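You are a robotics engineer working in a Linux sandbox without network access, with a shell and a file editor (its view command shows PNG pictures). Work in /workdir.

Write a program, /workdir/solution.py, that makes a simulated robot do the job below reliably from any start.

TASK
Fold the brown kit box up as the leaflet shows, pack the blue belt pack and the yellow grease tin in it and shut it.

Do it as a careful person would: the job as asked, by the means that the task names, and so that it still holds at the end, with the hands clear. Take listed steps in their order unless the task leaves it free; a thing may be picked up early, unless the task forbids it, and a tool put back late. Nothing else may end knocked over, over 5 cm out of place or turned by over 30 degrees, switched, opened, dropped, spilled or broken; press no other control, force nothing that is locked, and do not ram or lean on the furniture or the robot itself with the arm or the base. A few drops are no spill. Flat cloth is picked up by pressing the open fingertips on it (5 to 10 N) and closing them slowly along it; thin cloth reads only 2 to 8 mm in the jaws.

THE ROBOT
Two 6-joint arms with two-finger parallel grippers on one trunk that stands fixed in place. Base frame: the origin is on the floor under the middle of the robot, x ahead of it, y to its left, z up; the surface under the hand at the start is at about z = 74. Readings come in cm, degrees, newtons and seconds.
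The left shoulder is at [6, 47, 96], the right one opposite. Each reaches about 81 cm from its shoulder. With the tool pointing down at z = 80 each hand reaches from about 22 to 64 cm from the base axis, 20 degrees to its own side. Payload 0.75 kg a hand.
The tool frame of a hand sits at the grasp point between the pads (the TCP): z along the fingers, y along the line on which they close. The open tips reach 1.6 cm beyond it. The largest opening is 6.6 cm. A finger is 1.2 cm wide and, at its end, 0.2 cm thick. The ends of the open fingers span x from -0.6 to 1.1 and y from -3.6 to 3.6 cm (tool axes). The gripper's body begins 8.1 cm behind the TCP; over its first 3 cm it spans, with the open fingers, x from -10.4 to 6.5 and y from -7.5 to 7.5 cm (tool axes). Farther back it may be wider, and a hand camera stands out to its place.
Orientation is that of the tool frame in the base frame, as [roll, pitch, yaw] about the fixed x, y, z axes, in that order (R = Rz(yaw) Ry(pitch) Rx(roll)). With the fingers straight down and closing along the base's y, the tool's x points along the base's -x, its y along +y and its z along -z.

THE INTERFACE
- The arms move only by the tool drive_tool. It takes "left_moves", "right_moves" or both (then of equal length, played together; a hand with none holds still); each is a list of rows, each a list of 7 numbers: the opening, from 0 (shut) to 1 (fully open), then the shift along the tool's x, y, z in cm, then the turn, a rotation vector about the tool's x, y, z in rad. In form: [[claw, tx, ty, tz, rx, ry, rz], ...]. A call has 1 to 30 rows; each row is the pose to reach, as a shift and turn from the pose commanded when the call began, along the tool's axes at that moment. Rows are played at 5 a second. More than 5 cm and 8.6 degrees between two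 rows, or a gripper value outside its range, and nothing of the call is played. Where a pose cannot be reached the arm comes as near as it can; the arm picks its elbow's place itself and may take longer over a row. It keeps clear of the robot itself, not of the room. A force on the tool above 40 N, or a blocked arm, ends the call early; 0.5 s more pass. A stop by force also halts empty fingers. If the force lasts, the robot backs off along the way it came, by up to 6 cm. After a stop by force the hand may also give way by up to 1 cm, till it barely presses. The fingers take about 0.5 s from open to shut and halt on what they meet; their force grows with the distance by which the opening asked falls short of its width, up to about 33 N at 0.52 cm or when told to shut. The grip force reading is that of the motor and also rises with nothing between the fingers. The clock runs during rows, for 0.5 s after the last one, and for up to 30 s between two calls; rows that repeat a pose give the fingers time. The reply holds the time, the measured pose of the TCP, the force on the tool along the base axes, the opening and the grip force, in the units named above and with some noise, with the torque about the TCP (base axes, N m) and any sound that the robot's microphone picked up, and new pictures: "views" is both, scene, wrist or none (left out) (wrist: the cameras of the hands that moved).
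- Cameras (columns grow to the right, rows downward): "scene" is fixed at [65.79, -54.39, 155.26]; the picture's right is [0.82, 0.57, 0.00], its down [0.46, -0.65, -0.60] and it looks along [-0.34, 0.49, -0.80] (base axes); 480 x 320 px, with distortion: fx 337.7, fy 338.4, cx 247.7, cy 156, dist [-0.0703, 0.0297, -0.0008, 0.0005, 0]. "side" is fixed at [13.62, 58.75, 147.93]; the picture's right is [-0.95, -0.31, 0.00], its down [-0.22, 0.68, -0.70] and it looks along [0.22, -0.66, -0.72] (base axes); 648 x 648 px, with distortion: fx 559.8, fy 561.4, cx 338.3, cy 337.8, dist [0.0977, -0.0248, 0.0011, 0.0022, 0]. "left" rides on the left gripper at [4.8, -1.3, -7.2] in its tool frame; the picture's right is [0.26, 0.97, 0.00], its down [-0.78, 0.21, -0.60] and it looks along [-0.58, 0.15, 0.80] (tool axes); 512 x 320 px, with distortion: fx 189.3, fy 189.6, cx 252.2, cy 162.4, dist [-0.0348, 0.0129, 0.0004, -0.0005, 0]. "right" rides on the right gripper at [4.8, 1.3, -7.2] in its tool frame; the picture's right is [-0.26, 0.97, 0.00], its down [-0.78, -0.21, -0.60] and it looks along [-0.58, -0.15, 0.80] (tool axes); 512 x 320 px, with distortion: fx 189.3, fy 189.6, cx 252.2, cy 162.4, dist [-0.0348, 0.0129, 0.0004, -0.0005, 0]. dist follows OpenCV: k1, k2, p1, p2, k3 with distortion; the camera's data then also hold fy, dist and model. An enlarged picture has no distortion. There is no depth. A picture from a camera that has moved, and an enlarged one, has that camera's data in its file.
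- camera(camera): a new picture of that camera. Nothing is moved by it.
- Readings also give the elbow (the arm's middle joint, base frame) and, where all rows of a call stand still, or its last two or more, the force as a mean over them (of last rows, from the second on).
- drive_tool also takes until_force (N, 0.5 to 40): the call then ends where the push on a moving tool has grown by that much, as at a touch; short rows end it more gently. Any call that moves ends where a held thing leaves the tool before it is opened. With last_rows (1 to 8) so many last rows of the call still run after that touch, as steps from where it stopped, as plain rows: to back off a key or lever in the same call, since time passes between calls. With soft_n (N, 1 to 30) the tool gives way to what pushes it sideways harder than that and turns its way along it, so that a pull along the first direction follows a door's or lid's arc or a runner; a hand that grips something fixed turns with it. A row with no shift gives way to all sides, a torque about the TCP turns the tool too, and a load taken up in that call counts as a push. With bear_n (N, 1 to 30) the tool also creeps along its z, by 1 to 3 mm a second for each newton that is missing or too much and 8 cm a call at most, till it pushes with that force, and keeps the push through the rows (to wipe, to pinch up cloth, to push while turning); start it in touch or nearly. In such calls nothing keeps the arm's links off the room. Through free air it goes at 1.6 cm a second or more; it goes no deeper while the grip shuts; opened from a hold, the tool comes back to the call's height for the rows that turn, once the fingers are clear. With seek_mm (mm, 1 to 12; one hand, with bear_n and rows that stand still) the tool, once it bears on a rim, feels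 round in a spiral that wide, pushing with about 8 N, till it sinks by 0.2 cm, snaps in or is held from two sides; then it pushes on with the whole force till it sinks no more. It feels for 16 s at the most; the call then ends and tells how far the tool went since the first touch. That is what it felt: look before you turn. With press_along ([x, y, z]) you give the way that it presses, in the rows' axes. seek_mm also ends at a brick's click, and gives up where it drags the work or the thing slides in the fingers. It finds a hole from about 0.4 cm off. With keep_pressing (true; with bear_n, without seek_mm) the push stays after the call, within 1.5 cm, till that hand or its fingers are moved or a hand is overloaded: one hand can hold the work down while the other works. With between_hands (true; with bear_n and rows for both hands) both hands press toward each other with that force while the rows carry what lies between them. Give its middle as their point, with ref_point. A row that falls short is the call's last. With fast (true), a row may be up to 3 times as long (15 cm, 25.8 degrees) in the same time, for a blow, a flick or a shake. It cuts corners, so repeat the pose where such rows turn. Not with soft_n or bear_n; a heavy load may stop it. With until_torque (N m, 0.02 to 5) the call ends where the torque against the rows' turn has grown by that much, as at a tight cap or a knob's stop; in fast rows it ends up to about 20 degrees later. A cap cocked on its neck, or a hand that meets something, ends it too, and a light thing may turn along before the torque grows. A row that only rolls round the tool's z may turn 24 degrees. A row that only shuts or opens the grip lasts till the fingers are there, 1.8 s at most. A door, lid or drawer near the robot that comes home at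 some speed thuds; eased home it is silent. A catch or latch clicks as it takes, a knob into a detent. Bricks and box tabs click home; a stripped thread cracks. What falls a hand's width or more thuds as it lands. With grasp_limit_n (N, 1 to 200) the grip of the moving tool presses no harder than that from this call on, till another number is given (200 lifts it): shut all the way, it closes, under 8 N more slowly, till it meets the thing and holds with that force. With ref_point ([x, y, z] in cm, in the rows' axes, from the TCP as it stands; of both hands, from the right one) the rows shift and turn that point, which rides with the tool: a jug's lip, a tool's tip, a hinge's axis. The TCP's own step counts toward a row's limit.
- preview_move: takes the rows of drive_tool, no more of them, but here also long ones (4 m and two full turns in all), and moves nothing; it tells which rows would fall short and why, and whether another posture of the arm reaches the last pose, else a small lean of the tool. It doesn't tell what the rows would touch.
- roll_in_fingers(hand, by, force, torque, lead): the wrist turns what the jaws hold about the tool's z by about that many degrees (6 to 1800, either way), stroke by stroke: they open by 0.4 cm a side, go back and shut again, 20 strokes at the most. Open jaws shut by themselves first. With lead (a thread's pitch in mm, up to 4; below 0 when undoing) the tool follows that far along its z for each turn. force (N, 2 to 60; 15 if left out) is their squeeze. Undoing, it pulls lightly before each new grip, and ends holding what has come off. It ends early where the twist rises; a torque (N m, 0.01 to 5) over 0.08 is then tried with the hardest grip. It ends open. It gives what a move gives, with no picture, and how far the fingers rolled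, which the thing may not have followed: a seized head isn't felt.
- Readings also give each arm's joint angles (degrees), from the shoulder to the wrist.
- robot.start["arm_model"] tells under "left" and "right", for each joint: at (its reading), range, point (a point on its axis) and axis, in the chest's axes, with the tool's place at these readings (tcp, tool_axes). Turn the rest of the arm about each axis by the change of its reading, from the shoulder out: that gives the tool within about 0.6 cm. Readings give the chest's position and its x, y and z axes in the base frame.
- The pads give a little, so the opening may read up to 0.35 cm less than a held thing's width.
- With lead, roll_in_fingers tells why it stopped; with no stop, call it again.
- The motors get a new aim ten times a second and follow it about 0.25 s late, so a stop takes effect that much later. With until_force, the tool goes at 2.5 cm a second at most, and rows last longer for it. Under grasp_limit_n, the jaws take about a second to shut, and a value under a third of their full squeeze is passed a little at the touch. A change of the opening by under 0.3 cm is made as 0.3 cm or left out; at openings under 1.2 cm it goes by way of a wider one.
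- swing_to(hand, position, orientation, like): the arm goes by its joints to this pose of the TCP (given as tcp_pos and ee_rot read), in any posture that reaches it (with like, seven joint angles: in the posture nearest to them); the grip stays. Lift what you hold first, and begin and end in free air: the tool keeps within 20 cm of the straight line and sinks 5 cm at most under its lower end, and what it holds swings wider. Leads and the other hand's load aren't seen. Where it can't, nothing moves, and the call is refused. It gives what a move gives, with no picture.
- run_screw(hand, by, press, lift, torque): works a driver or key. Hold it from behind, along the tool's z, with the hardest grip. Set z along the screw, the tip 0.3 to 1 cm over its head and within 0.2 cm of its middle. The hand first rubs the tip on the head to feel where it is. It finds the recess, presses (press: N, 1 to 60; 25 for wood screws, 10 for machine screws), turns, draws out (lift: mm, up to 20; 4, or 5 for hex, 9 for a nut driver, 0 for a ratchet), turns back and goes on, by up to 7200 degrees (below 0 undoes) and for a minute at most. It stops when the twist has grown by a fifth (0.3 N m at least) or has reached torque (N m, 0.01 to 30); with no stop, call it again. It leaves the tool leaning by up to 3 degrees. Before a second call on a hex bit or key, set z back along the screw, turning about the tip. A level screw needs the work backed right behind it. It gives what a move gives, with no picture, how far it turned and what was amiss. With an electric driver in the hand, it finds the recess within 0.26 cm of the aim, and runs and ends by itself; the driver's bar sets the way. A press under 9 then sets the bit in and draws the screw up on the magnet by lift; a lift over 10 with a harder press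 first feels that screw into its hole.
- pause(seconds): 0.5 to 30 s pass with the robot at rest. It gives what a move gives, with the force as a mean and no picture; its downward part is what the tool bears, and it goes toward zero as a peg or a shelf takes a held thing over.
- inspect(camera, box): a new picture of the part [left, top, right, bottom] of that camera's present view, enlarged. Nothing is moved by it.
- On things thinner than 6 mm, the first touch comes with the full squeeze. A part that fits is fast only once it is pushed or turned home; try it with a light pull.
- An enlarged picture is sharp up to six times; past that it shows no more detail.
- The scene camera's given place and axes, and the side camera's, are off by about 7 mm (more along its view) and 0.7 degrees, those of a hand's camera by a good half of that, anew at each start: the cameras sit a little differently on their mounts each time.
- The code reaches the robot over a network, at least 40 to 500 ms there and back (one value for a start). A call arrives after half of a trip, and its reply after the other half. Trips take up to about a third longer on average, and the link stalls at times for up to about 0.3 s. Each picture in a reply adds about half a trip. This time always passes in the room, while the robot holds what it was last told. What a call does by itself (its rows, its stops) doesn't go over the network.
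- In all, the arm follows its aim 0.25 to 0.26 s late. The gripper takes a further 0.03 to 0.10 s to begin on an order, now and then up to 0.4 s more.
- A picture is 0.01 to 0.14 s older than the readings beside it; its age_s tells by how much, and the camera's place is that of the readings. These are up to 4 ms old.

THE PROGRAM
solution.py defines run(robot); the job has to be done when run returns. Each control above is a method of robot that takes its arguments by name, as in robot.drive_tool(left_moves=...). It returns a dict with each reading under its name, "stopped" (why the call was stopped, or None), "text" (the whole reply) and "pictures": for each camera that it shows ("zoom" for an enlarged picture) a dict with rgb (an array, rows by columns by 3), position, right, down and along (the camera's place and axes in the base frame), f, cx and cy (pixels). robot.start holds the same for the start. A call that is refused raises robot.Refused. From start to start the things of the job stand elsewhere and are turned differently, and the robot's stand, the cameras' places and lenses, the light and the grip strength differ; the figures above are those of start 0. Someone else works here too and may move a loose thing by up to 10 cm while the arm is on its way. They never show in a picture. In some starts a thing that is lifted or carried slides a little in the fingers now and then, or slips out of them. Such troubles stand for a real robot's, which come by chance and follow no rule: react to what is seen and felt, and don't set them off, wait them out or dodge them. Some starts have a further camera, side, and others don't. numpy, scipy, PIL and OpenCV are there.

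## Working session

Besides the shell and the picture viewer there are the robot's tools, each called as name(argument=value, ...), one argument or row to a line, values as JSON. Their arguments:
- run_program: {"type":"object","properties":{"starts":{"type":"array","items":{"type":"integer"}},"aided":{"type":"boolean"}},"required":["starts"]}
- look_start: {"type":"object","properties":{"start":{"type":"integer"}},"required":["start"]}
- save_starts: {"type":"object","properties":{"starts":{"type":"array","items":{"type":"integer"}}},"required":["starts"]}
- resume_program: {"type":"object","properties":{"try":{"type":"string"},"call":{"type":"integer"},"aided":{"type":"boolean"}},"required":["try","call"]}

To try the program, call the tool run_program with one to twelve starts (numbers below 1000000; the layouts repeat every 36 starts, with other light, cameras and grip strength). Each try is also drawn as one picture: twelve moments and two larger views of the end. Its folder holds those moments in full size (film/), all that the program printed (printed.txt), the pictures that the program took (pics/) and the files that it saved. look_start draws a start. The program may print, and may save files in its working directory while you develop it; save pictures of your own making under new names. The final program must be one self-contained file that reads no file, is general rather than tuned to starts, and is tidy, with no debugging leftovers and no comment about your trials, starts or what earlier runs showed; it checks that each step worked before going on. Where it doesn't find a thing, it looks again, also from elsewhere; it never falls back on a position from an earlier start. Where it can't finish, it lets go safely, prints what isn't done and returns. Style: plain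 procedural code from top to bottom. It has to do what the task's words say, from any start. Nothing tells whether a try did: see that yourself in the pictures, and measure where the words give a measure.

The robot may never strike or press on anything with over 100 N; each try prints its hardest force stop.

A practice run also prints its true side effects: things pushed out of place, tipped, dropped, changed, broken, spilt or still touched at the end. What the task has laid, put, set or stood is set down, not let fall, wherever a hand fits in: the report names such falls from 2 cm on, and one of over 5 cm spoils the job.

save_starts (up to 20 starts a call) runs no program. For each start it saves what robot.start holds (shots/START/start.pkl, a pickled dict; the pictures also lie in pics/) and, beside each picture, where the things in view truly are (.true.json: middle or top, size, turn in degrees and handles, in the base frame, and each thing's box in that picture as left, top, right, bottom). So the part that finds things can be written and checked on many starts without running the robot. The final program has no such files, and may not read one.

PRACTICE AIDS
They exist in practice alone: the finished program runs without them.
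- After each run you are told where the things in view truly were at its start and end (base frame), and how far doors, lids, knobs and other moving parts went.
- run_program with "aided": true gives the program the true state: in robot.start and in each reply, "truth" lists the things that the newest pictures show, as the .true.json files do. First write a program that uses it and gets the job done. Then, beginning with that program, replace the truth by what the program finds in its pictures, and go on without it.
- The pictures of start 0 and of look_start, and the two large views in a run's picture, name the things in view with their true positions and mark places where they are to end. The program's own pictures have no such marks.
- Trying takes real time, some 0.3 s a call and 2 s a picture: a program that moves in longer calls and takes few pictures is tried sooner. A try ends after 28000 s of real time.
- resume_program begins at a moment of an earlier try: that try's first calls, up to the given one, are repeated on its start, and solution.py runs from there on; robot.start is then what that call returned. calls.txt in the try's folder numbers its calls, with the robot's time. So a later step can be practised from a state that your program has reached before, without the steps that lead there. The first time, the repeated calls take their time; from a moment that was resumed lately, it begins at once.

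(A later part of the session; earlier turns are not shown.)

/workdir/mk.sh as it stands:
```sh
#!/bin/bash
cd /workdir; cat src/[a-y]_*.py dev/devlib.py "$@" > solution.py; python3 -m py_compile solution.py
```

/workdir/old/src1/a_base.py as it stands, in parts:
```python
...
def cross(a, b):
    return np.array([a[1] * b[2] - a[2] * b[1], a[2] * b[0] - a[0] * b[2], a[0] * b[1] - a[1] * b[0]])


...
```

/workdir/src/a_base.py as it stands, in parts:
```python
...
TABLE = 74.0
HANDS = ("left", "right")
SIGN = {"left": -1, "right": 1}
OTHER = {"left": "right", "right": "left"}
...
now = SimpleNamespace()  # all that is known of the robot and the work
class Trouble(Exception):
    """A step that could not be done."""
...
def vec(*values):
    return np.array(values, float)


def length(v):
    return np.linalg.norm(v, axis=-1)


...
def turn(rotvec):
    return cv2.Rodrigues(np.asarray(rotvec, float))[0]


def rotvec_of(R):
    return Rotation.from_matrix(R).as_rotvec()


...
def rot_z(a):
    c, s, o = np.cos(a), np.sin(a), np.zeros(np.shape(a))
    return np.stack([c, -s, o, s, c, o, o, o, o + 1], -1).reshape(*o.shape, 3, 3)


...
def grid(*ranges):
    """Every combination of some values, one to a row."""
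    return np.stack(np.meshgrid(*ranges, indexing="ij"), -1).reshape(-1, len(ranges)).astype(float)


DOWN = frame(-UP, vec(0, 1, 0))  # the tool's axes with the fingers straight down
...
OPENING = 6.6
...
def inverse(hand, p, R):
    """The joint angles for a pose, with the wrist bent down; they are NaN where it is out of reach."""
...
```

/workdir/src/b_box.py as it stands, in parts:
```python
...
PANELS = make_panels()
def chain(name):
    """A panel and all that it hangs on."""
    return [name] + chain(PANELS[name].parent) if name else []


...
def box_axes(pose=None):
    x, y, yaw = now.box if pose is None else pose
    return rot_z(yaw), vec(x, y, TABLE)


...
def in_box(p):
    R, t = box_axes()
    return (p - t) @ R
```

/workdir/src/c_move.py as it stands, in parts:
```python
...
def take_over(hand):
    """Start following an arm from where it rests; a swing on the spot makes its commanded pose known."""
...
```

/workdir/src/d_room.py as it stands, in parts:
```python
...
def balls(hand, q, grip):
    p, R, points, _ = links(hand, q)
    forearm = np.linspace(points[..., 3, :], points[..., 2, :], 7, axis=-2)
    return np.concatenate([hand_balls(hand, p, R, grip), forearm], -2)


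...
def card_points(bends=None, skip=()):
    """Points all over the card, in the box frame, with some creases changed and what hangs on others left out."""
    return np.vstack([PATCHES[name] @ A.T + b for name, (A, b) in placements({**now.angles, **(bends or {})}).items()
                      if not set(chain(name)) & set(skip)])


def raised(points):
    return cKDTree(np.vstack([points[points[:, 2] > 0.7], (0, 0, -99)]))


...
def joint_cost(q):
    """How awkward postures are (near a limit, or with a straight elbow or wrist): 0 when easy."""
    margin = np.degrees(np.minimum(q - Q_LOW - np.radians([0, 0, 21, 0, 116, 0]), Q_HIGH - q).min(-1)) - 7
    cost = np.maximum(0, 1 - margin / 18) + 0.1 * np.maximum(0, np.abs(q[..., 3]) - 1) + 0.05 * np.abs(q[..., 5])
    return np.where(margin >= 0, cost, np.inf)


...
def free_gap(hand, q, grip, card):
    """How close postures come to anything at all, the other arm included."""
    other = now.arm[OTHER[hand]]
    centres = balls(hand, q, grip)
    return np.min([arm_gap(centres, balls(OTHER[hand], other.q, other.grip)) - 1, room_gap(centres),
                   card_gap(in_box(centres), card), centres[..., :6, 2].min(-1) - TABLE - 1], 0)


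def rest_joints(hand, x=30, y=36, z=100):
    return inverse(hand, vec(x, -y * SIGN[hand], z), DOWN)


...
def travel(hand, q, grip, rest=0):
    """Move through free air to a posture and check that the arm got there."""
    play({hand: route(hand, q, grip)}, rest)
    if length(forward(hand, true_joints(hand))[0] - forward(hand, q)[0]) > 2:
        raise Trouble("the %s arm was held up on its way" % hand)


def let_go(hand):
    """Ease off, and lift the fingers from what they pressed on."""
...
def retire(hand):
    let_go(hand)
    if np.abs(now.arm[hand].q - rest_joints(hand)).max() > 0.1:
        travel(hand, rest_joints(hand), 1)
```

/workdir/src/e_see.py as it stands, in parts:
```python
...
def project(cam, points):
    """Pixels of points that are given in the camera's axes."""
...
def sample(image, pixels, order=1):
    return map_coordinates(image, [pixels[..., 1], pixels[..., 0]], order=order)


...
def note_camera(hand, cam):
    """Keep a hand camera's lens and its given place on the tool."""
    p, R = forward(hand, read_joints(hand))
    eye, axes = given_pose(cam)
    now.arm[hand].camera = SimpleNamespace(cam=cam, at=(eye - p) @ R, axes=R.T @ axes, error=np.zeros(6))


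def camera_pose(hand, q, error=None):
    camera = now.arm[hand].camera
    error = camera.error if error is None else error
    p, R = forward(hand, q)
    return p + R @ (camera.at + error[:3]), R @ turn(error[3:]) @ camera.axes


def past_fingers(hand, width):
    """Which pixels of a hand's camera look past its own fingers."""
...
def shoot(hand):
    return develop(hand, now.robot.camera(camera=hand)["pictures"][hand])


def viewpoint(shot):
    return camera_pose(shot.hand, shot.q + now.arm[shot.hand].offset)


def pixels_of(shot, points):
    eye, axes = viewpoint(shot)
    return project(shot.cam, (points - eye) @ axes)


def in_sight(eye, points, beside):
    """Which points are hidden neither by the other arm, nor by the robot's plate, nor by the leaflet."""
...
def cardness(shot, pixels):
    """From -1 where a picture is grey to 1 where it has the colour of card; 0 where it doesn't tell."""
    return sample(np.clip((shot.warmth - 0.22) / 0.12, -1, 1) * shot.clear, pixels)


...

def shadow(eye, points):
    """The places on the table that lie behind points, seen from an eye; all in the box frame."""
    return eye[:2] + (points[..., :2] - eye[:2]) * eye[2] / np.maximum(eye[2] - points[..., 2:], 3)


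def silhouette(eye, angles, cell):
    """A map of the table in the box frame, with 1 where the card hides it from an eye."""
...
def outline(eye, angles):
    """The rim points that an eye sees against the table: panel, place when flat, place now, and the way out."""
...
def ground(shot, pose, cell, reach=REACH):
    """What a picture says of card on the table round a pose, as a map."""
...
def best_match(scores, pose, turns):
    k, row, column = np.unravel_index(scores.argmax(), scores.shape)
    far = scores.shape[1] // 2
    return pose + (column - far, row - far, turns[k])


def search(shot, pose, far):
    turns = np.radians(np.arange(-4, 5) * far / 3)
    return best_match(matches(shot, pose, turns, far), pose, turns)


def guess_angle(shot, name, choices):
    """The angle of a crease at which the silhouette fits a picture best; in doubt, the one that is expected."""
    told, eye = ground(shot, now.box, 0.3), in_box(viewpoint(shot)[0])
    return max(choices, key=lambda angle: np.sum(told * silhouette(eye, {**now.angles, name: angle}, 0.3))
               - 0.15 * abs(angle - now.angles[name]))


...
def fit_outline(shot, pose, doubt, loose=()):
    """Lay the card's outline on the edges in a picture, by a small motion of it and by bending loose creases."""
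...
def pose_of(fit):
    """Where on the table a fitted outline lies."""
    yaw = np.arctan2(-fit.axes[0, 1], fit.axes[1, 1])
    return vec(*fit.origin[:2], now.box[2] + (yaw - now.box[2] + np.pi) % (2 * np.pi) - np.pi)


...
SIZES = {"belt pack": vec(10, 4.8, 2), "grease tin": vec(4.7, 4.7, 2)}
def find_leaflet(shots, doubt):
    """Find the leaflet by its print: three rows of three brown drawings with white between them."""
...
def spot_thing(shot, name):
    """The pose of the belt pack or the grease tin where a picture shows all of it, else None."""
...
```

View /workdir/v/a.png

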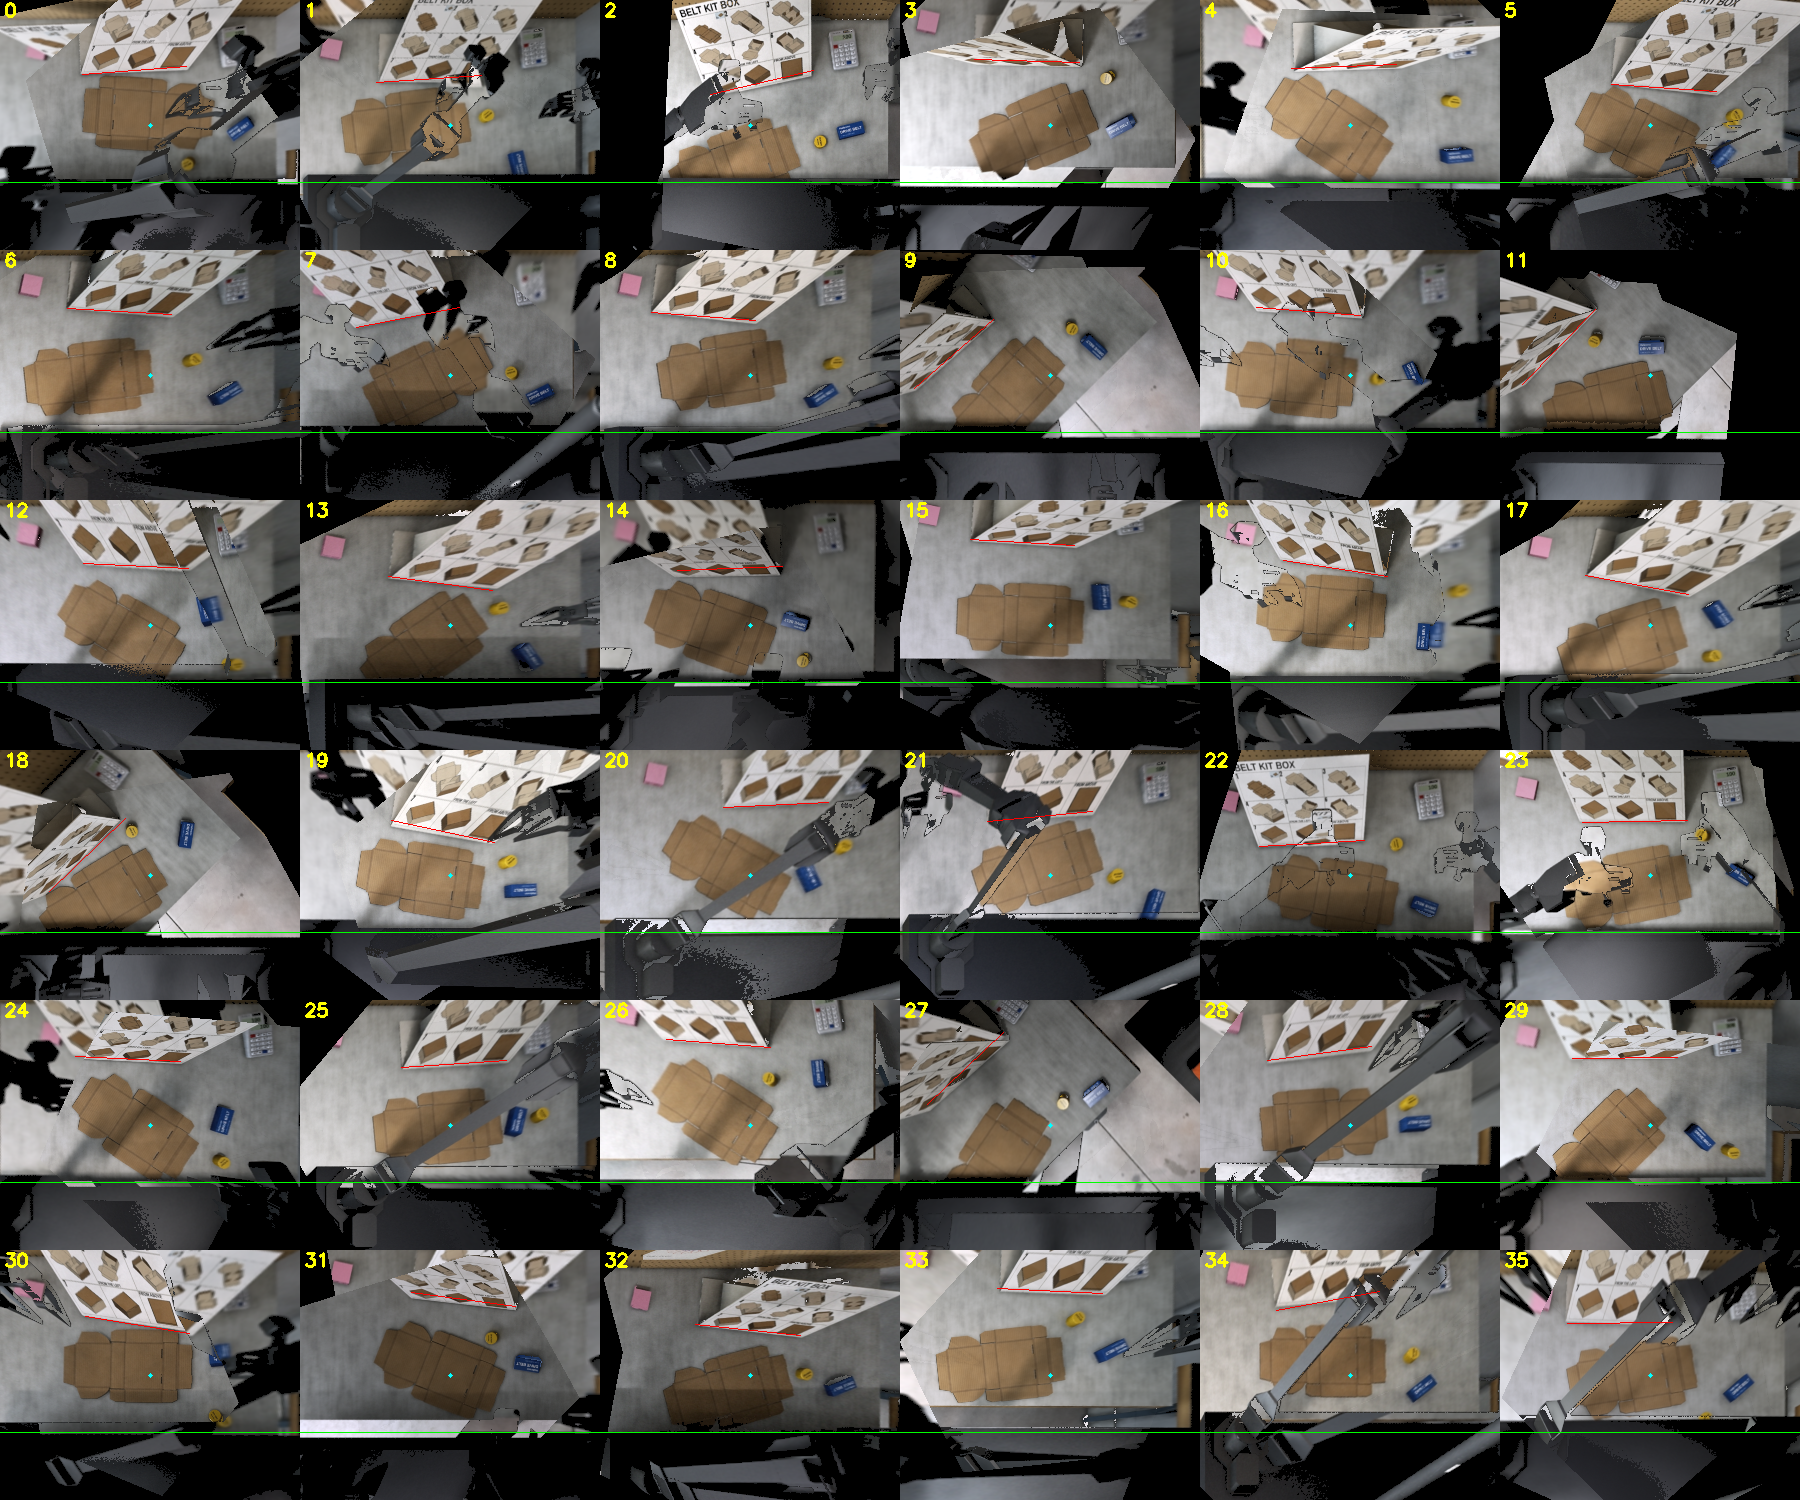

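```bash
cd /workdir; for f in e19 e20 e21 e23; do echo "## $f"; cat dev/$f.py; done; for r in 031 032 033 036; do echo "## $r"; cut -c1-210 runs/${r}_*/log.txt | head -50; done
```

```text
## e19
def exp():
    def tb():
        upd(); b=truebox(); return vec(b[0],b[1],np.degrees(b[2]))
    h='right'
    for name,R,grip,F in (('tiltx25 shut',frame(leaning(25,50),vec(-.77,.64,0)),0,5),('tiltx25 shut',frame(leaning(25,50),vec(-.77,.64,0)),0,12),('tilty25 shut',frame(leaning(25,50),vec(.64,.77,0)),0,8)):
        sync(); side=0
        if name=='tilty30 open': side=-1
        s=stop((0,0,CARD+tip_drop(R)),R,grip,side)
        approach(h,s); follow(h,[s]); p,Rw,_,_=in_world(s)
        play({h:line(h,[(p,Rw,grip,-F*UP)])})
        for d in (vec(0,-4,0),vec(-4,0,0),vec(0,4,0),vec(4,0,0)):
            b0=tb(); t0=tip_at(h,side); p=p+d
            play({h:line(h,[(p,Rw,grip,-F*UP+0.4*F*unit(d))],0.5)},rest=2)
            log(name,F,d[:2],'tip',(tip_at(h,side)-t0),'box',tb()-b0)
        play({h:line(h,[(p,Rw,grip),(p+2*UP,Rw,grip)])})
    for F in (6,12):
      for da in (-15,15):
        sync(); st={'right':stop((0,-5,.4),frame(leaning(25,70),vec(0,1,0)),0),'left':stop((0,22,.4),frame(leaning(15,-70),vec(0,1,0)),0)}
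        for k in HANDS: approach(k,st[k]); follow(k,[st[k]])
        play({k:line(k,[(*in_world(st[k])[:3],-F*UP)]) for k in HANDS})
        b0=tb(); c=world(0,8,0); paths={}
        for k in HANDS:
            p,Rw,_,_=in_world(st[k]); T=rot_z(np.radians(da)); p1=c+T@(p-c)
            paths[k]=line(k,[(p1,T@Rw,0,-F*UP+0.4*F*unit(p1-p))],0.4)
        play(paths,rest=2); log('turn',F,da,tb()-b0)
        play({k:line(k,[(forward(k,now.arm[k].q)[0]+2*UP,forward(k,now.arm[k].q)[1],0)]) for k in HANDS})
## e20
def exp():
    drag(vec(40.5,1,0)); sync(); log(now.box)
    for s in (1,-1):
        n=('side',s)
        prise(n,prise_ways(n,(0,-3,3)),FLOOR_PLACES)
        doit(set_up(crease_ways(n,(0,-3,3,-5,5),163),FLOOR_PLACES),chunk=20)
    for k in HANDS: retire(k)
    log('MARK',now.reading['time'])
    for e in (-1,1):
      for s in (1,-1):
        doit(set_up(ear_ways(('ear',s,e)),FLOOR_PLACES),chunk=3 if e<0 else 20)
    for k in HANDS: retire(k)
    log('MARK',now.reading['time'])
    prise('inner',prise_ways('inner',(0,-2,2)),FLOOR_PLACES,top=72)
    doit(set_up(crease_ways('inner',(0,),120),FLOOR_PLACES),chunk=20)
    log('MARK',now.reading['time'])
    prise('front',prise_ways('front',(0,),4.5),FLOOR_PLACES,top=72)
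    log('MARK',now.reading['time'])
    doit(set_up(roll_ways(),FLOOR_PLACES),chunk=1,pics=(4,8,11))
    for k in HANDS: retire(k)
    zoom('scene',world(0,0,3),16)
## e21
INIT={'left side':83,'right side':78,'left front ear':84,'right front ear':79,'left back ear':84,'right back ear':85,'wall top':51,'inner wall':3}
def exp():
    prise('front',prise_ways('front',(0,),5),FLOOR_PLACES,top=72)
    log('MARK',now.reading['time'])
    doit(set_up(roll_ways(),FLOOR_PLACES),chunk=1,pics=(4,8,11))
    for k in HANDS: retire(k)
    zoom('scene',world(0,0,3),16)
## e23
INIT={'left side':89,'right side':89,'left front ear':90,'right front ear':90,'left back ear':84,'right back ear':85,'wall top':90,'inner wall':90,'front wall':90}
def exp():
    drag(vec(41,-8,0.05)); sync(); log(now.box)
    for s in (1,-1):
        n=('wing',s); sh=[-s*d for d in (0,2,4)]
        prise(n,prise_ways(n,sh),LID_PLACES,top=60)
        doit(set_up(crease_ways(n,sh,162),LID_PLACES),chunk=20)
    log('MARK',now.reading['time'])
    P=[p for p in LID_PLACES if p[1]>18]
    prise('flap',prise_ways('flap',(0,-3,3)),P,top=60)
    doit(set_up(crease_ways('flap',(0,-3,3,-5,5),178),P),chunk=20)
    for k in HANDS: retire(k)
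    log('MARK',now.reading['time'])
    zoom('scene',world(0,10,3),20)
## 031
[40.3   1.3   0.06]
plan right cost 0.26 gap 5.4 first [  0.   -17.96   0.35] z [ 0.    0.12 -0.99] x [-1.  0.  0.] hold [0.   6.   0.51] [-0.05 -0.34 -0.94]
   prise 0 [ 0.01 -5.3  -0.01] 0.0 LS=83 RS=78 LF=84 RF=79 LB=84 RB=85 FW=2 WT=70 IW=5
   prise 16 [ 0.   -4.89  1.41] -0.21 LS=83 RS=78 LF=84 RF=79 LB=84 RB=85 FW=17 WT=67 IW=4
   prise 36 [ 0.01 -4.02  3.07] -0.24 LS=83 RS=78 LF=84 RF=79 LB=84 RB=85 FW=37 WT=55 IW=4
   prise 72 [-0.   -1.55  4.9 ] -0.16 LS=82 RS=78 LF=86 RF=84 LB=84 RB=85 FW=71 WT=51 IW=4
  T prised [40.4, 1.2, 74.1] 3.0 0 LS=82 RS=78 LF=84 RF=80 LB=84 RB=84 FW=32 WT=51 IW=4
MARK 365.6
plan right cost -0.03 gap 4.0 first [  0.   -15.5    1.09] z [ 0.    0.47 -0.88] x [-1.  0.  0.] hold [0.   6.   0.51] [-0.05 -0.34 -0.94]
  0 want [  0.   -15.5    1.09] off [0.04 0.04 0.07] w 0.0 [] LS=82 RS=78 LF=84 RF=80 LB=84 RB=84 FW=32 WT=51 IW=4
  1 want [  0.   -12.5    1.29] off [ 0.05 -0.01  0.04] w 0.0 [] LS=82 RS=78 LF=84 RF=80 LB=84 RB=84 FW=32 WT=51 IW=4
  2 want [  0.   -10.8    2.69] off [0.02 0.23 0.35] w 0.0 [] LS=82 RS=78 LF=84 RF=80 LB=84 RB=84 FW=55 WT=51 IW=4
  3 want [ 0.   -9.    3.89] off [0.03 0.24 0.32] w 0.0 [] LS=82 RS=77 LF=87 RF=86 LB=84 RB=84 FW=75 WT=51 IW=4 BW=1
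  4 want [ 0.   -8.    5.49] off [-0.01  0.02 -0.26] w 0.0 [] LS=82 RS=77 LF=88 RF=88 LB=84 RB=84 FW=82 WT=50 IW=4 BW=4
  5 want [ 0.   -8.    6.89] off [-0.11  0.44  0.17] w 0.0 [] LS=82 RS=77 LF=87 RF=85 LB=84 RB=84 FW=75 WT=52 IW=4
  6 want [ 0.   -7.    7.88] off [-0.24  0.53  0.39] w 5.44 [] LS=82 RS=77 LF=85 RF=83 LB=84 RB=84 FW=67 WT=64 IW=5
  7 want [ 0.   -5.4   8.08] off [-0.06  0.12 -0.01] w 5.44 [] LS=82 RS=77 LF=86 RF=85 LB=84 RB=84 FW=72 WT=67 IW=5
  8 want [ 0.   -3.9   7.28] off [-0.04  0.15  0.03] w 5.44 [] LS=82 RS=79 LF=92 RF=99 LB=84 RB=84 FW=82 WT=69 IW=7
  9 want [ 0.   -3.2   5.88] off [0.02 0.34 0.4 ] w 5.18 [] LS=85 RS=83 LF=105 RF=113 LB=84 RB=84 FW=91 WT=71 IW=9
  10 want [ 0.   -3.5   4.06] off [0.07 0.43 1.25] w 4.64 [] LS=85 RS=86 LF=104 RF=112 LB=84 RB=84 FW=91 WT=60 IW=37
  11 want [ 0.   -4.3   2.64] off [0.19 0.77 1.96] w 3.97 [] LS=86 RS=88 LF=101 RF=106 LB=84 RB=84 FW=91 WT=33 IW=78
  12 want [ 0.   -5.6   1.84] off [0.53 0.05 0.86] w 2.14 [] LS=89 RS=89 LF=90 RF=90 LB=84 RB=84 FW=88 WT=86 IW=71
  13 want [ 0.   -6.9   1.54] off [0.53 0.8  1.19] w 1.54 [] LS=89 RS=89 LF=90 RF=90 LB=84 RB=84 FW=89 WT=82 IW=85
  14 want [ 0.   -7.1   1.54] off [0.54 0.98 1.19] w 1.5 [] LS=89 RS=89 LF=90 RF=90 LB=84 RB=84 FW=89 WT=81 IW=86
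  15 want [ 0.   -6.3   1.54] off [0.49 0.58 1.19] w 2.24 [] LS=89 RS=89 LF=90 RF=90 LB=84 RB=84 FW=88 WT=79 IW=81
  16 want [ 0.   -6.3   7.04] off [ 0.09 -0.01 -0.13] w 2.27 [] LS=87 RS=85 LF=86 RF=85 LB=84 RB=84 FW=57 WT=54 IW=47
  T done [40.5, 1.2, 74.1] 4.0 0 LS=87 RS=85 LF=86 RF=85 LB=84 RB=84 FW=57 WT=54 IW=47
## 032
[40.5   1.2   0.06]
want [ 0.   -5.    2.04] off [0.36 0.17 0.53] w 2.94 0.5 [] LS=89 RS=89 LF=89 RF=89 LB=84 RB=84 FW=88 WT=82 IW=65
want [ 0.   -5.    0.64] off [0.15 0.34 0.32] w 3.04 0.5 [] LS=89 RS=89 LF=90 RF=90 LB=84 RB=84 FW=88 WT=87 IW=69
STOPPED stopped in row 3 (right hand): the held thing left the tool; the commanded pose is now the measured one time: 395.1
left_tcp_pos: [40.55, 8.07, 76.35]
left_ee_rot: [-163.4, -15.6, -143.0]
left_force: [-2.2, 1.1, 2.9]
left_mean force: [1.5, -2.21, 13.23]
left_ft_torque: [-0.03, -0.03, 0.06]
left_gripper_width: 0.0
left_grip_force: 23.5
left_joint angles: [41.6, 41.8, 0.0, 89.0, 29.5, 39.1, 59.3]
left_e
## 033
[40.5   1.2   0.06]
want [ 0.   -5.    2.04] off [0.28 0.29 0.42] w 3.04 0.9 [] LS=89 RS=89 LF=90 RF=89 LB=84 RB=84 FW=88 WT=82 IW=65
want [ 0.   -5.    0.64] off [0.32 0.1  0.53] w 2.78 1.5 [] LS=89 RS=89 LF=90 RF=90 LB=84 RB=84 FW=88 WT=88 IW=70
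want [ 0.   -5.7   0.64] off [0.3  0.29 0.45] w 2.21 4.8 [] LS=89 RS=89 LF=90 RF=90 LB=84 RB=84 FW=88 WT=87 IW=77
want [ 0.   -6.3   0.64] off [0.32 0.44 0.5 ] w 1.76 7.5 [] LS=89 RS=89 LF=90 RF=90 LB=84 RB=84 FW=88 WT=77 IW=92
want [ 0.   -6.6   0.64] off [0.31 0.39 0.55] w 1.34 9.3 [] LS=89 RS=89 LF=90 RF=90 LB=84 RB=84 FW=88 WT=71 IW=103
want [ 0.   -6.8   0.64] off [0.28 0.35 0.55] w 1.12 5.8 [] LS=89 RS=89 LF=90 RF=90 LB=84 RB=84 FW=88 WT=70 IW=107
want [ 0.   -7.3   0.64] off [0.28 0.59 0.53] w 0.83 30.4 [] LS=89 RS=89 LF=90 RF=90 LB=84 RB=84 FW=88 WT=70 IW=110
want [ 0.   -7.3   0.64] off [0.26 0.58 0.55] w 0.83 30.1 [] LS=89 RS=89 LF=90 RF=90 LB=84 RB=84 FW=88 WT=70 IW=110
want [ 0.   -6.3   0.64] off [0.24 0.26 0.52] w 2.24 0.0 [] LS=89 RS=89 LF=90 RF=90 LB=84 RB=84 FW=88 WT=70 IW=109
want [ 0.   -6.3   7.04] off [0.09 0.16 0.01] w 2.24 0.0 [] LS=89 RS=89 LF=90 RF=90 LB=84 RB=84 FW=88 WT=70 IW=109
['stopped', 'text', 'time', 'left_tcp_pos', 'left_ee_rot', 'left_force', 'left_mean force', 'left_ft_torque', 'left_gripper_width', 'left_grip_force', 'left_joint angles', 'left_elbow', 'right_tcp_pos', 'right_
## 036
[40.5   1.1   0.06]
drag 1.557395249066697 [ 5.   21.    0.43] [-5.    0.    0.51]
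[41.1  -7.    0.04]
plan left cost 1.74 gap 5.3 first [14.05 20.    0.6 ] z [-0.11 -0.41 -0.91] x [-0.05  0.91 -0.4 ] hold [-6.   19.    0.67] [ 0.25  0.47 -0.85]
   prise 0 [4.47 0.07 0.03] -0.08 LS=89 RS=89 LF=90 RF=90 LB=84 RB=84 FW=90 WT=90 IW=89
   prise 16 [4.3  0.32 1.09] -0.11 LS=89 RS=89 LF=90 RF=90 LB=84 RB=84 FW=90 WT=90 IW=89 RW=14
   prise 36 [3.68 0.72 2.23] -0.25 LS=89 RS=89 LF=90 RF=90 LB=84 RB=84 FW=90 WT=90 IW=89 RW=30
   prise 60 [2.54 0.66 3.62] -0.13 LS=89 RS=89 LF=90 RF=90 LB=84 RB=84 FW=90 WT=90 IW=89 RW=52
  T prised [41.5, -6.6, 74.2] 4.0 0 LS=89 RS=89 LF=90 RF=90? LB=84 RB=84 FW=90? WT=90 IW=89 RW=22
plan left cost 1.19 gap 4.0 first [14.15 22.    0.77] z [-0.14 -0.59 -0.8 ] x [ 0.1  -0.81  0.58] hold [-6.   19.    0.67] [ 0.25  0.47 -0.85]
    wait -0.34 4.4 LS=89 RS=89 LF=90 RF=90 LB=84 RB=84 FW=90 WT=90 IW=89 RW=161
    wait -0.44 3.0 LS=89 RS=89 LF=90 RF=90 LB=84 RB=84 FW=90 WT=90 IW=89 RW=161
    wait -0.44 1.7 LS=89 RS=89 LF=90 RF=90 LB=84 RB=84 FW=90 WT=90 IW=89 RW=161
    wait -0.42 0.4 LS=89 RS=89 LF=90 RF=90 LB=84 RB=84 FW=90 WT=90 IW=89 RW=161
  0 want [ 6.78 22.    6.74] off [-0.08 -0.15  0.09] w 6.56 [] LS=89 RS=89 LF=90 RF=90 LB=84 RB=84 FW=90 WT=90 IW=89 RW=93
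  T done [42.0, -6.2, 74.2] 7.0 0 LS=89 RS=89 LF=90 RF=90 LB=84 RB=84 FW=90? WT=90 IW=89 RW=93
plan right cost 1.45 gap 5.2 first [-14.05  22.     0.71] z [ 0.1   0.59 -0.8 ] x [ 0.07 -0.81 -0.58] hold [ 4.   22.    0.65] [-0.01 -0.69 -0.72]
   prise 0 [-4.51  0.08 -0.  ] -0.04 LS=89 RS=89 LF=90 RF=90 LB=84 RB=84 FW=90 WT=90 IW=89 RW=93
   prise 16 [-4.5   0.12  0.7 ] 0.01 LS=89 RS=89 LF=90 RF=90 LB=84 RB=84 FW=90 WT=90 IW=89 LW=9 RW=93
   prise 36 [-4.28  0.03  1.52] -0.01 LS=89 RS=89 LF=90 RF=90 LB=84 RB=84 FW=90 WT=90 IW=89 LW=20 RW=93
   prise 60 [ 0.32 -1.59  3.1 ] -1.44 LS=89 RS=89 LF=90 RF=90 LB=84 RB=84 FW=90 WT=90 IW=89 LW=11 RW=93
   prise 0 [-4.49  0.11  0.05] -0.06 LS=89 RS=89 LF=90 RF=90 LB=84 RB=84 FW=90 WT=90 IW=89 LW=11 RW=93
   prise 16 [-3.84  0.26  1.73] -0.34 LS=89 RS=89 LF=90 RF=90 LB=84 RB=84 FW=90 WT=90 IW=89 LW=34 RW=93
   prise 36 [-2.59 -0.08  2.82] -0.72 LS=89 RS=89 LF=90 RF=90 LB=84 RB=84 FW=90 WT=90 IW=89 LW=57 RW=93
   prise 60 [-0.81 -0.99  3.23] -1.22 LS=89 RS=89 LF=90 RF=90 LB=84 RB=84 FW=90 WT=90 IW=89 LW=81 RW=93
  T prised [42.3, -6.1, 74.2] 6.0 0 LS=89 RS=89 LF=90 RF=90 LB=84 RB=84 FW=90? WT=90 IW=90 LW=40 RW=93
plan right cost 1.01 gap 3.9 first [-14.15  20.     0.77] z [ 0.14  0.59 -0.8 ] x [ 0.1  -0.81 -0.58] hold [ 4.   22.    0.65] [-0.01 -0.69 -0.72]
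    wait 0.1 5.7 LS=89 RS=89 LF=90 RF=90 LB=84 RB=84 FW=90 WT=90 IW=90 LW=153 RW=93
    wait -0.02 5.6 LS=89 RS=89 LF=90 RF=90 LB=84 RB=84 FW=90 WT=90 IW=90 LW=154 RW=93
    wait -0.04 5.5 LS=89 RS=89 LF=90 RF=90 LB=84 RB=84 FW=90 WT=90 IW=90 LW=154 RW=93
    wait -0.07 5.3 LS=89 RS=89 LF=90 RF=90 LB=84 RB=84 FW=90 WT=90 IW=90 LW=154 RW=93
  0 want [-6.78 20.    6.74] off [ 0.19  0.01 -0.13] w 6.59 [] LS=89 RS=89 LF=90 RF=90 LB=84 RB=84 FW=90 WT=90 IW=90 LW=89 RW=93
  T done [42.3, -6.1, 74.2] 6.0 0 LS=89 RS=89 LF=90 RF=90 LB=84 RB=84 FW=90? WT=90 IW=90 LW=89 RW=93
MARK 539.4
plan left cost 1.89 gap 3.4 first [ 0.   32.5   0.49] z [-0.21 -0.24 -0.95] x [-0.98  0.05  0.2 ] hold [ 0.   19.    0.52] [ 0.58  0.39 -0.72]
   prise 0 [-0.01  4.43 -0.01] -0.02 LS=89 RS=89 LF=90 RF=90 LB=84 RB=84 FW=90 WT=90 IW=90 LW=89 RW=93
   prise 16 [0.11 4.3  1.02] -0.03 LS=89 RS=89 LF=90 RF=90 LB=84 RB=84 FW=90 WT=90 IW=90 LW=89 RW=93 FL=13
   prise 36 [0.13 3.67 2.49] -0.01 LS=89 RS=89 LF=90 RF=90 LB=84 RB=84 FW=90 WT=90 IW=90 LW=89 RW=93 FL=34
   prise 60 [0.13 2.31 3.87] 0.06 LS=89 RS=89 LF=90 RF=90 LB=84 RB=84 FW=90 WT=90 IW=90 LW=89 RW=93 FL=59
  T prised [42.3, -6.2, 74.2] 6.0 0 LS=89 RS=89 LF=90 RF=90 LB=84 RB=84 FW=90? WT=90 IW=90 LW=89 RW=93 FL=25
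plan left cost 1.55 gap 3.6 first [ 5.   32.6   0.53] z [-0.21 -0.17 -0.96] x [-0.98  0.04  0.2 ] hold [ 0.   19.    0.52] [ 0.58  0.39 -0.72]
    wait -0.1 5.6 LS=89 RS=89 LF=90 RF=90 LB=84 RB=84 FW=90 WT=90 IW=90 LW=89 RW=93 FL=172
    wait -0.1 5.3 LS=89 RS=89 LF=90 RF=90 LB=84 RB=84 FW=90 WT=90 IW=90 LW=89 RW=93 FL=172
    wait -0.11 5.0 LS=89 RS=89 LF=90 RF=90 LB=84 RB=84 FW=90 WT=90 IW=90 LW=89 RW=93 FL=172
    wait -0.1 4.7 LS=89 RS=89 LF=90 RF=90 LB=84 RB=84 FW=90 WT=90 IW=90 LW=89 RW=93 FL=172
  0 want [ 5.   25.37  6.42] off [ 0.05 -0.08 -0.04] w 6.59 [] LS=89 RS=89 LF=90 RF=90 LB=84 RB=84 FW=90 WT=90 IW=90 LW=89 RW=93 FL=101
  T done [42.2, -6.2, 74.2] 6.0 0 LS=89 RS=89 LF=90 RF=90 LB=84 RB=84 FW=90? WT=90 IW=90 LW=89 RW=93 FL=101
MARK 589.4
```

```bash
cd /workdir; cat > src/f_look.py <<'E'

# ---------------------------------------------------------------- choosing where to look from

def attitudes(tilts, spins):
    """The tool's axes for fingers that lean from straight down by some angles, every way round."""
    return np.array([turn(np.radians(tilt) * rot_z(heading)[0]) @ DOWN @ rot_z(spin) for tilt in tilts
                     for heading in np.linspace(0, 2 * np.pi, 1 + tilt // 3, endpoint=False)
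                     for spin in np.linspace(0, 2 * np.pi, spins, endpoint=False)])


VIEWING = attitudes((0, 14, 28), 10)


def vantages(hand, eyes):
    """For each of some places, the postures in free air that put a hand's camera there."""
    card = raised(card_points())
    for eye in eyes:
        q = inverse(hand, eye - VIEWING @ now.arm[hand].camera.at, VIEWING)
        q = q[np.isfinite(joint_cost(q))]
        q = q[free_gap(hand, q, 1, card) > 3] if len(q) else q
        if len(q):
            yield eye, q


def shown(hand, eye, q, points):
    """Which points a hand's camera would show from each of some postures."""
    other = now.arm[OTHER[hand]]
    pixels = project(now.arm[hand].camera.cam, (points - eye) @ camera_pose(hand, q)[1])
    clear = cv2.erode(past_fingers(hand, OPENING), np.ones((15, 15)))
    return sample(clear, pixels, 0) * in_sight(eye, points, balls(OTHER[hand], other.q, other.grip))


def box_views(hand, name=None):
    """Postures for a look at the box, and how well each would tell its pose and the angle of one crease."""
    R, t = box_axes()
    postures, merits = [np.zeros((0, 6))], [np.zeros(0)]
    for eye, q in vantages(hand, grid(range(-12, 13, 6), range(-14, 29, 7), (25, 33)) @ R.T + t):
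        panels, _, points, out = outline(in_box(eye), now.angles)
        seen = shown(hand, eye, q, points @ R.T + t)
        pulls = np.c_[out, (points[:, 0] * out[:, 1] - points[:, 1] * out[:, 0]) / 12]
        pulls *= (np.where(points[:, 2] < 1, 25, 12) / length(points - in_box(eye)))[:, None]
        merit = np.log(np.linalg.eigvalsh(np.einsum("vp,pi,pj->vij", seen, pulls, pulls))[:, 0] + 0.1)
        if name:
            merit += np.log(0.1 + np.minimum(seen @ (hanging_on(name, panels) & (points[:, 2] > 2)), 15))
        postures.append(q)
        merits.append(merit - 0.5 * joint_cost(q))
    return np.vstack(postures), np.concatenate(merits)


def thing_views(hand, thing):
    """Postures for a look at a loose thing, the better the more nearly from above."""
    centre = vec(*thing.pose[:2], TABLE + 1)
    ring = centre + grid((-1, 0, 1), (-1, 0, 1), (0,)) * (thing.size / 2 + 1) @ rot_z(thing.pose[2]).T
    postures, merits = [np.zeros((0, 6))], [np.zeros(0)]
    for eye, q in vantages(hand, centre + grid(range(-18, 13, 6), range(-18, 19, 6), (21, 28))):
        postures.append(q)
        merits.append(shown(hand, eye, q, ring).sum(1) - length(eye - centre) / 5 - 0.5 * joint_cost(q))
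    return np.vstack(postures), np.concatenate(merits)


def pictures_from(views, count):
    """Take pictures from the best of some postures of either hand, each time from somewhere else."""
    views = {hand: (q, merits - 0.25 * length(q - now.arm[hand].q)) for hand, (q, merits) in views.items() if len(q)}
    for _ in range(count if views else 0):
        hand = max(views, key=lambda h: views[h][1].max())
        q, merits = views[hand]
        card = raised(card_points())
        best = np.argsort(-merits)[:60]
        best = best[free_gap(hand, q[best], 1, card) > 2]
        if len(best):
            travel(hand, q[best[0]], 1, rest=3)
            yield shoot(hand)
        merits -= 3 * np.exp(-length(q - now.arm[hand].q) / 0.5) + (len(best) == 0)


# ---------------------------------------------------------------- keeping track of the work

def free_hands():
    return [hand for hand in HANDS if not now.arm[hand].hold]


def read_box(shot, name):
    """Update the box's pose and creases from a picture, if it bears them out; one crease may be far off."""
    before = now.box, now.angles
    for far in (3, 12):
        now.box = search(shot, before[0], far)
        for _ in range(2 if name else 1):
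            if name:
                now.angles = {**before[1], name: guess_angle(shot, name, before[1][name])}
            loose = [crease for crease, angle in now.angles.items() if angle > 0 and crease not in now.locked]
            fit = fit_outline(shot, now.box, (1, 1, 0.15, 0.25, 0.25, 3), loose)
            now.box = pose_of(fit)
        if fit.share > 0.7 and fit.count > 35:
            now.angles = {crease: max(0.0, angle) for crease, angle in fit.angles.items()}
            return True
        now.box, now.angles = before
    return False


def look_at_box(name=None, hands=None):
    """See where the box is and how it is folded, from more places if need be."""
    for hands in (hands or free_hands(), HANDS):
        for hand in hands:
            let_go(hand)
        if any(read_box(shot, name) for shot in pictures_from({hand: box_views(hand, name) for hand in hands}, 3)):
            return
        for hand in HANDS:
            retire(hand)
    raise Trouble("the box can't be made out")


def look_at_thing(thing, hand):
    """See where a loose thing is: from close by, or else in a new look round."""
    def find(shots):
        for shot in shots:
            seen = spot_thing(shot, thing.name)
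            if seen:
                thing.pose = seen.pose
                return True
        return False

    for _ in range(2):
        expected = thing.pose
        if not (find(pictures_from({hand: thing_views(hand, thing)}, 2)) or find(look_round(0)) or find(look_round(1))):
            raise Trouble("the %s can't be found" % thing.name)
        if length(thing.pose[:2] - expected[:2]) < 3:
            return


# ---------------------------------------------------------------- the first look round

def look_round(attempt):
    """Pictures of the whole table from high over it."""
    for hand in HANDS:
        let_go(hand)
        travel(hand, rest_joints(hand, z=107), 1)
    for hand in HANDS[::-1]:
        s, aside = SIGN[hand], (0, 7, -7)[attempt]
        for x, y, tilt, heading, spin in ((26, 28, 0, 0, 0), (35, 27, 18, 0, -25), (30, 14, 32, 0, 0),
                                          (34, 6, 15, 40, 10), (28, 10, 0, 0, 40)):
            R = turn(np.radians(tilt) * rot_z(np.radians(s * heading - 90))[:, 0]) @ DOWN @ rot_z(np.radians(s * spin))
            travel(hand, inverse(hand, vec(x + abs(aside) / 2, -s * (y + aside), 109), R), 1, rest=3)
            yield shoot(hand)
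        travel(hand, rest_joints(hand, z=107), 1)


def fit_blank(shots, pose, far):
    fits = [fit_outline(shot, search(shot, pose, far) if far else pose, (2, 2, 1.5, 3, 3, 3)) for shot in shots]
    return [fit for fit in fits if fit.share > 0.75 and fit.count > 45]


def find_blank(shots):
    """Find the flat blank anywhere in reach, and which of its ends is the lid."""
    middle, turns = vec(38, 5, 0), np.radians(np.arange(0, 360, 5))
    scores = sum(maximum_filter(score, (3, 5, 5), mode=("wrap", "nearest", "nearest")) + 0.2 * score
                 for score in (matches(shot, middle, turns, 26) for shot in shots))
    first = best_match(scores, middle, turns)
    second = best_match(scores * (np.cos(middle[2] + turns - first[2]) < -0.9)[:, None, None], middle, turns)
    now.box, fits = max(((pose, fit_blank(shots, pose, 6)) for pose in (first, second)),
                        key=lambda found: sum(fit.count for fit in found[1]))
    return fits


def calibrate(fits):
    """Find the joints' offsets, the cameras' true places and the blank's pose that agree with all pictures."""
    seen = []
    for fit in fits:
        eye, axes = viewpoint(fit.shot)
        lever = np.eye(6)
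        lever[:3, 3:] = np.radians(np.cross((eye - fit.origin) @ fit.axes, np.eye(3)).T)
        spread = np.linalg.inv(fit.information) + lever @ np.diag(np.repeat((0.05, 0.15), 3) ** 2) @ lever.T
        seen.append((fit.shot, (fit.origin - eye) @ axes, axes.T @ fit.axes, np.linalg.inv(np.linalg.cholesky(spread))))
    doubt = np.tile(np.r_[np.radians(np.full(6, 2)), np.full(3, 0.3), np.radians(np.full(3, 0.4))], 2)

    def misses(x):
        R, t = box_axes(now.box + x[24:])
        errors = dict(zip(HANDS, (x[:24] * doubt).reshape(2, 12)))
        rows = [x[:24]]
        for shot, origin, blank, weight in seen:
            eye, axes = camera_pose(shot.hand, shot.q + errors[shot.hand][:6], errors[shot.hand][6:])
            rows.append(weight @ np.r_[(eye + axes @ origin - t) @ R, np.degrees(rotvec_of(R.T @ axes @ blank))])
        return np.concatenate(rows)

    x = least_squares(misses, least_squares(misses, np.zeros(27)).x, loss="soft_l1", f_scale=2).x
    now.box = now.box + x[24:]
    for hand, error in zip(HANDS, (x[:24] * doubt).reshape(2, 12)):
        arm = now.arm[hand]
        arm.q = arm.q + error[:6] - arm.offset
        arm.offset, arm.camera.error = error[:6], error[6:]


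def close_pictures(hand, taken):
    """Pictures of the blank from postures that differ as much as can be."""
    q, merits = box_views(hand)
    q = q[merits > merits.max() - 1.3] if len(q) else q
    chosen = [shot.q for shot in taken if shot.hand == hand] + [now.arm[hand].q]
    for _ in range(6 if len(q) else 0):
        chosen.append(q[cdist(q * (2, 2, 2, 1, 1.5, 0.7), np.array(chosen) * (2, 2, 2, 1, 1.5, 0.7)).min(1).argmax()])
    left, shots = chosen[-6:], []
    while left:
        travel(hand, left.pop(np.argmin(length(np.array(left) - now.arm[hand].q))), 1, rest=3)
        shots.append(shoot(hand))
    retire(hand)
    return shots


def survey():
    """Find the blank, the leaflet, the table's edge and the two things, and calibrate the arms on the blank."""
    for attempt in range(3):
        shots = list(look_round(attempt))
        fits = find_blank(shots)
        if {fit.shot.hand for fit in fits} != set(HANDS):
            continue
        calibrate(fits)
        now.leaflet = find_leaflet(shots, 2.5)
        for hand in HANDS:
            shots += close_pictures(hand, shots)
        calibrate(fit_blank(shots, now.box, 3))
        fits = fit_blank(shots, now.box, 0)
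        if len(fits) < 12 or max(length(fit.origin - box_axes()[1]) for fit in fits) > 1.5:
            continue
        calibrate(fits)
        now.leaflet = None
        sightings = [[seen for seen in (spot_thing(shot, name) for shot in shots) if seen] for name in SIZES]
        if all(sightings):
            now.things = [min(seen, key=lambda thing: thing.slant) for seen in sightings]
            now.leaflet = find_leaflet(shots, 0.6)
            now.edge = find_table_edge(shots)
            return
    raise Trouble("the blank and the things to pack can't be made out")
E
python3 - <<'E'
import re
p='/workdir/src/e_see.py'; s=open(p).read()
s=s.replace('''def guess_angle(shot, name, choices):
    """The angle of a crease at which the silhouette fits a picture best; in doubt, the one that is expected."""
    told, eye = ground(shot, now.box, 0.3), in_box(viewpoint(shot)[0])
    return max(choices, key=lambda angle: np.sum(told * silhouette(eye, {**now.angles, name: angle}, 0.3))
               - 0.15 * abs(angle - now.angles[name]))
''','''def guess_angle(shot, name, expected):
    """The angle of a crease at which the silhouette fits a picture best; in doubt, the one that is expected."""
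    told, eye = ground(shot, now.box, 0.3), in_box(viewpoint(shot)[0])
    return max(np.arange(0.0, 125, 4), key=lambda angle: np.sum(told * silhouette(eye, {**now.angles, name: angle}, 0.3))
               - 0.3 * abs(angle - expected))
''')
s=s.replace('''def shadow(eye, points):''','''def hanging_on(name, panels):
    return np.array([name in chain(panel) for panel in PANELS])[panels]


def shadow(eye, points):''')
s=s.replace('''    return p + R @ (camera.at + error[:3]), R @ turn(error[3:]) @ camera.axes''','''    return p + R @ (camera.at + error[:3]), R @ (turn(error[3:]) @ camera.axes)''')
s+='''

def find_table_edge(shots):
    """The table's near edge as a line (inward normal, distance): a straight step in brightness that all
    pictures put in the same place. Where none shows, the line is laid along what lies on the table."""
    R, t = box_axes()
    lying = np.vstack([card_points() @ R.T + t] + [vec(*thing.pose[:2], TABLE) for thing in now.things])
    best = -np.inf, None
    for heading in np.arctan2(*now.leaflet.axes[1::-1, 1]) + np.radians(np.arange(-18, 19, 1.5)):
        axes = rot_z(heading)
        nearest = (lying @ axes[:, 0]).min()
        inward = np.arange(nearest - 24, nearest + 2, 0.3)
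        points = (grid(inward, t @ axes[:, 1] + np.arange(-45, 25, 2.0), (TABLE,)) @ axes.T).reshape(len(inward), -1, 3)
        total, count = 0, 0
        for shot in shots:
            pixels = pixels_of(shot, points)
            grey = (cardness(shot, pixels) < -0.5) & in_sight(viewpoint(shot)[0], points, shot.beside)
            light = np.log(sample(shot.rgb[..., 1], pixels) + 1)
            both = grey[:-4] & grey[4:]
            total, count = total + both * np.clip(light[4:] - light[:-4], -0.2, 0.2), count + both
        step = np.abs(total / (count + 1)).sum(1) / ((count > 0).sum(1) + 8)
        if step.max() > best[0]:
            best = step.max(), SimpleNamespace(normal=axes[:, 0], distance=inward[step.argmax() + 2], merit=step.max())
    return best[1]
'''
open(p,'w').write(s)
E
cat > dev/devlib.py <<'E'

import pickle, time, os
np.set_printoptions(precision=2, suppress=True, linewidth=220)
def log(*a):
    with open('log.txt','a') as f: print('%5.0f'%now.reading.get('time',0),*a,file=f)
TR={}
KEY={'left side':('side',-1),'right side':('side',1),'left front ear':('ear',-1,-1),'right front ear':('ear',1,-1),'left back ear':('ear',-1,1),'right back ear':('ear',1,1),'front wall':'front','wall top':'top','inner wall':'inner','back wall':'back','lid':'lid','left lid wing':('wing',-1),'right lid wing':('wing',1),'lid flap':'flap'}
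SH={'left side':'LS','right side':'RS','left front ear':'LF','right front ear':'RF','left back ear':'LB','right back ear':'RB','front wall':'FW','wall top':'WT','inner wall':'IW','back wall':'BW','lid':'LID','left lid wing':'LW','right lid wing':'RW','lid flap':'FL'}
def upd(r=None):
    r=r or now.reading
    for t in r.get('truth') or []: TR[t['name'].replace('brown kit box ','')]=t
def angs():
    upd(); return ' '.join(f"{s}={TR[n]['now']:.0f}" for n,s in SH.items() if n in TR and abs(TR[n]['now'])>0.9)
def mine():
    return ' '.join(f"{s}={now.angles[KEY[n]]:.0f}" for n,s in SH.items() if now.angles[KEY[n]]>0.9)
def deg(p): return vec(p[0],p[1],np.degrees(p[2]))
def tbox():
    upd(); b=TR.get('brown kit box'); return b and (b['centre'][:2],b['yaw'],b['tilt'])
def hook(name,before=None,after=None):
    f=globals()[name]
    def g(*a,**k):
        if before: before(*a,**k)
        r=f(*a,**k)
        if after: after(r,*a,**k)
        return r
    globals()[name]=g
SHOTS=[]
def _develop(r,hand,cam): SHOTS.append((hand,cam,{h:now.arm[h].q.copy() for h in HANDS},{h:now.arm[h].grip for h in HANDS},now.box.copy(),dict(now.angles),{h:(now.arm[h].offset,now.arm[h].camera.error) for h in HANDS})); r.n=len(SHOTS)-1
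hook('develop',after=_develop)
def _cal(r,fits): log('cal',len(fits),'box',deg(now.box),tbox(),*[(np.degrees(now.arm[h].offset).round(1),now.arm[h].camera.error[:3]) for h in HANDS],'spread',np.std([f.origin for f in fits],0))
hook('calibrate',after=_cal)
def dump():
    pickle.dump((SHOTS,TR),open('data.pkl','wb'))
E
cat > dev/x1.py <<'E'
def run(robot):
    now.robot=robot; now.reading=robot.start; now.clicks=0; now.locked=()
    now.arm={h:SimpleNamespace(offset=np.zeros(6),hold=None) for h in HANDS}
    now.angles={n:0.0 for n in PANELS}; now.things=[]; now.leaflet=None; now.box=vec(40,0,0)
    for h in HANDS: note_camera(h,robot.start['pictures'][h]); take_over(h)
    try:
        survey(); upd()
        log([(t.name,deg(t.pose),t.slant) for t in now.things],[(TR[n]['centre'],TR[n]['yaw']) for n in ('blue belt pack','yellow grease tin') if n in TR])
        log(now.leaflet.foot,np.degrees(np.arctan2(now.leaflet.axes[1,0],now.leaflet.axes[0,0])),now.leaflet.merit,now.edge,time.process_time())
        for h in HANDS:
            for s in pictures_from({h:box_views(h)},2): log(h,read_box(s,None),deg(now.box))
            retire(h)
    finally: dump()
E
./mk.sh dev/x1.py
```

```text
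(no output)
```

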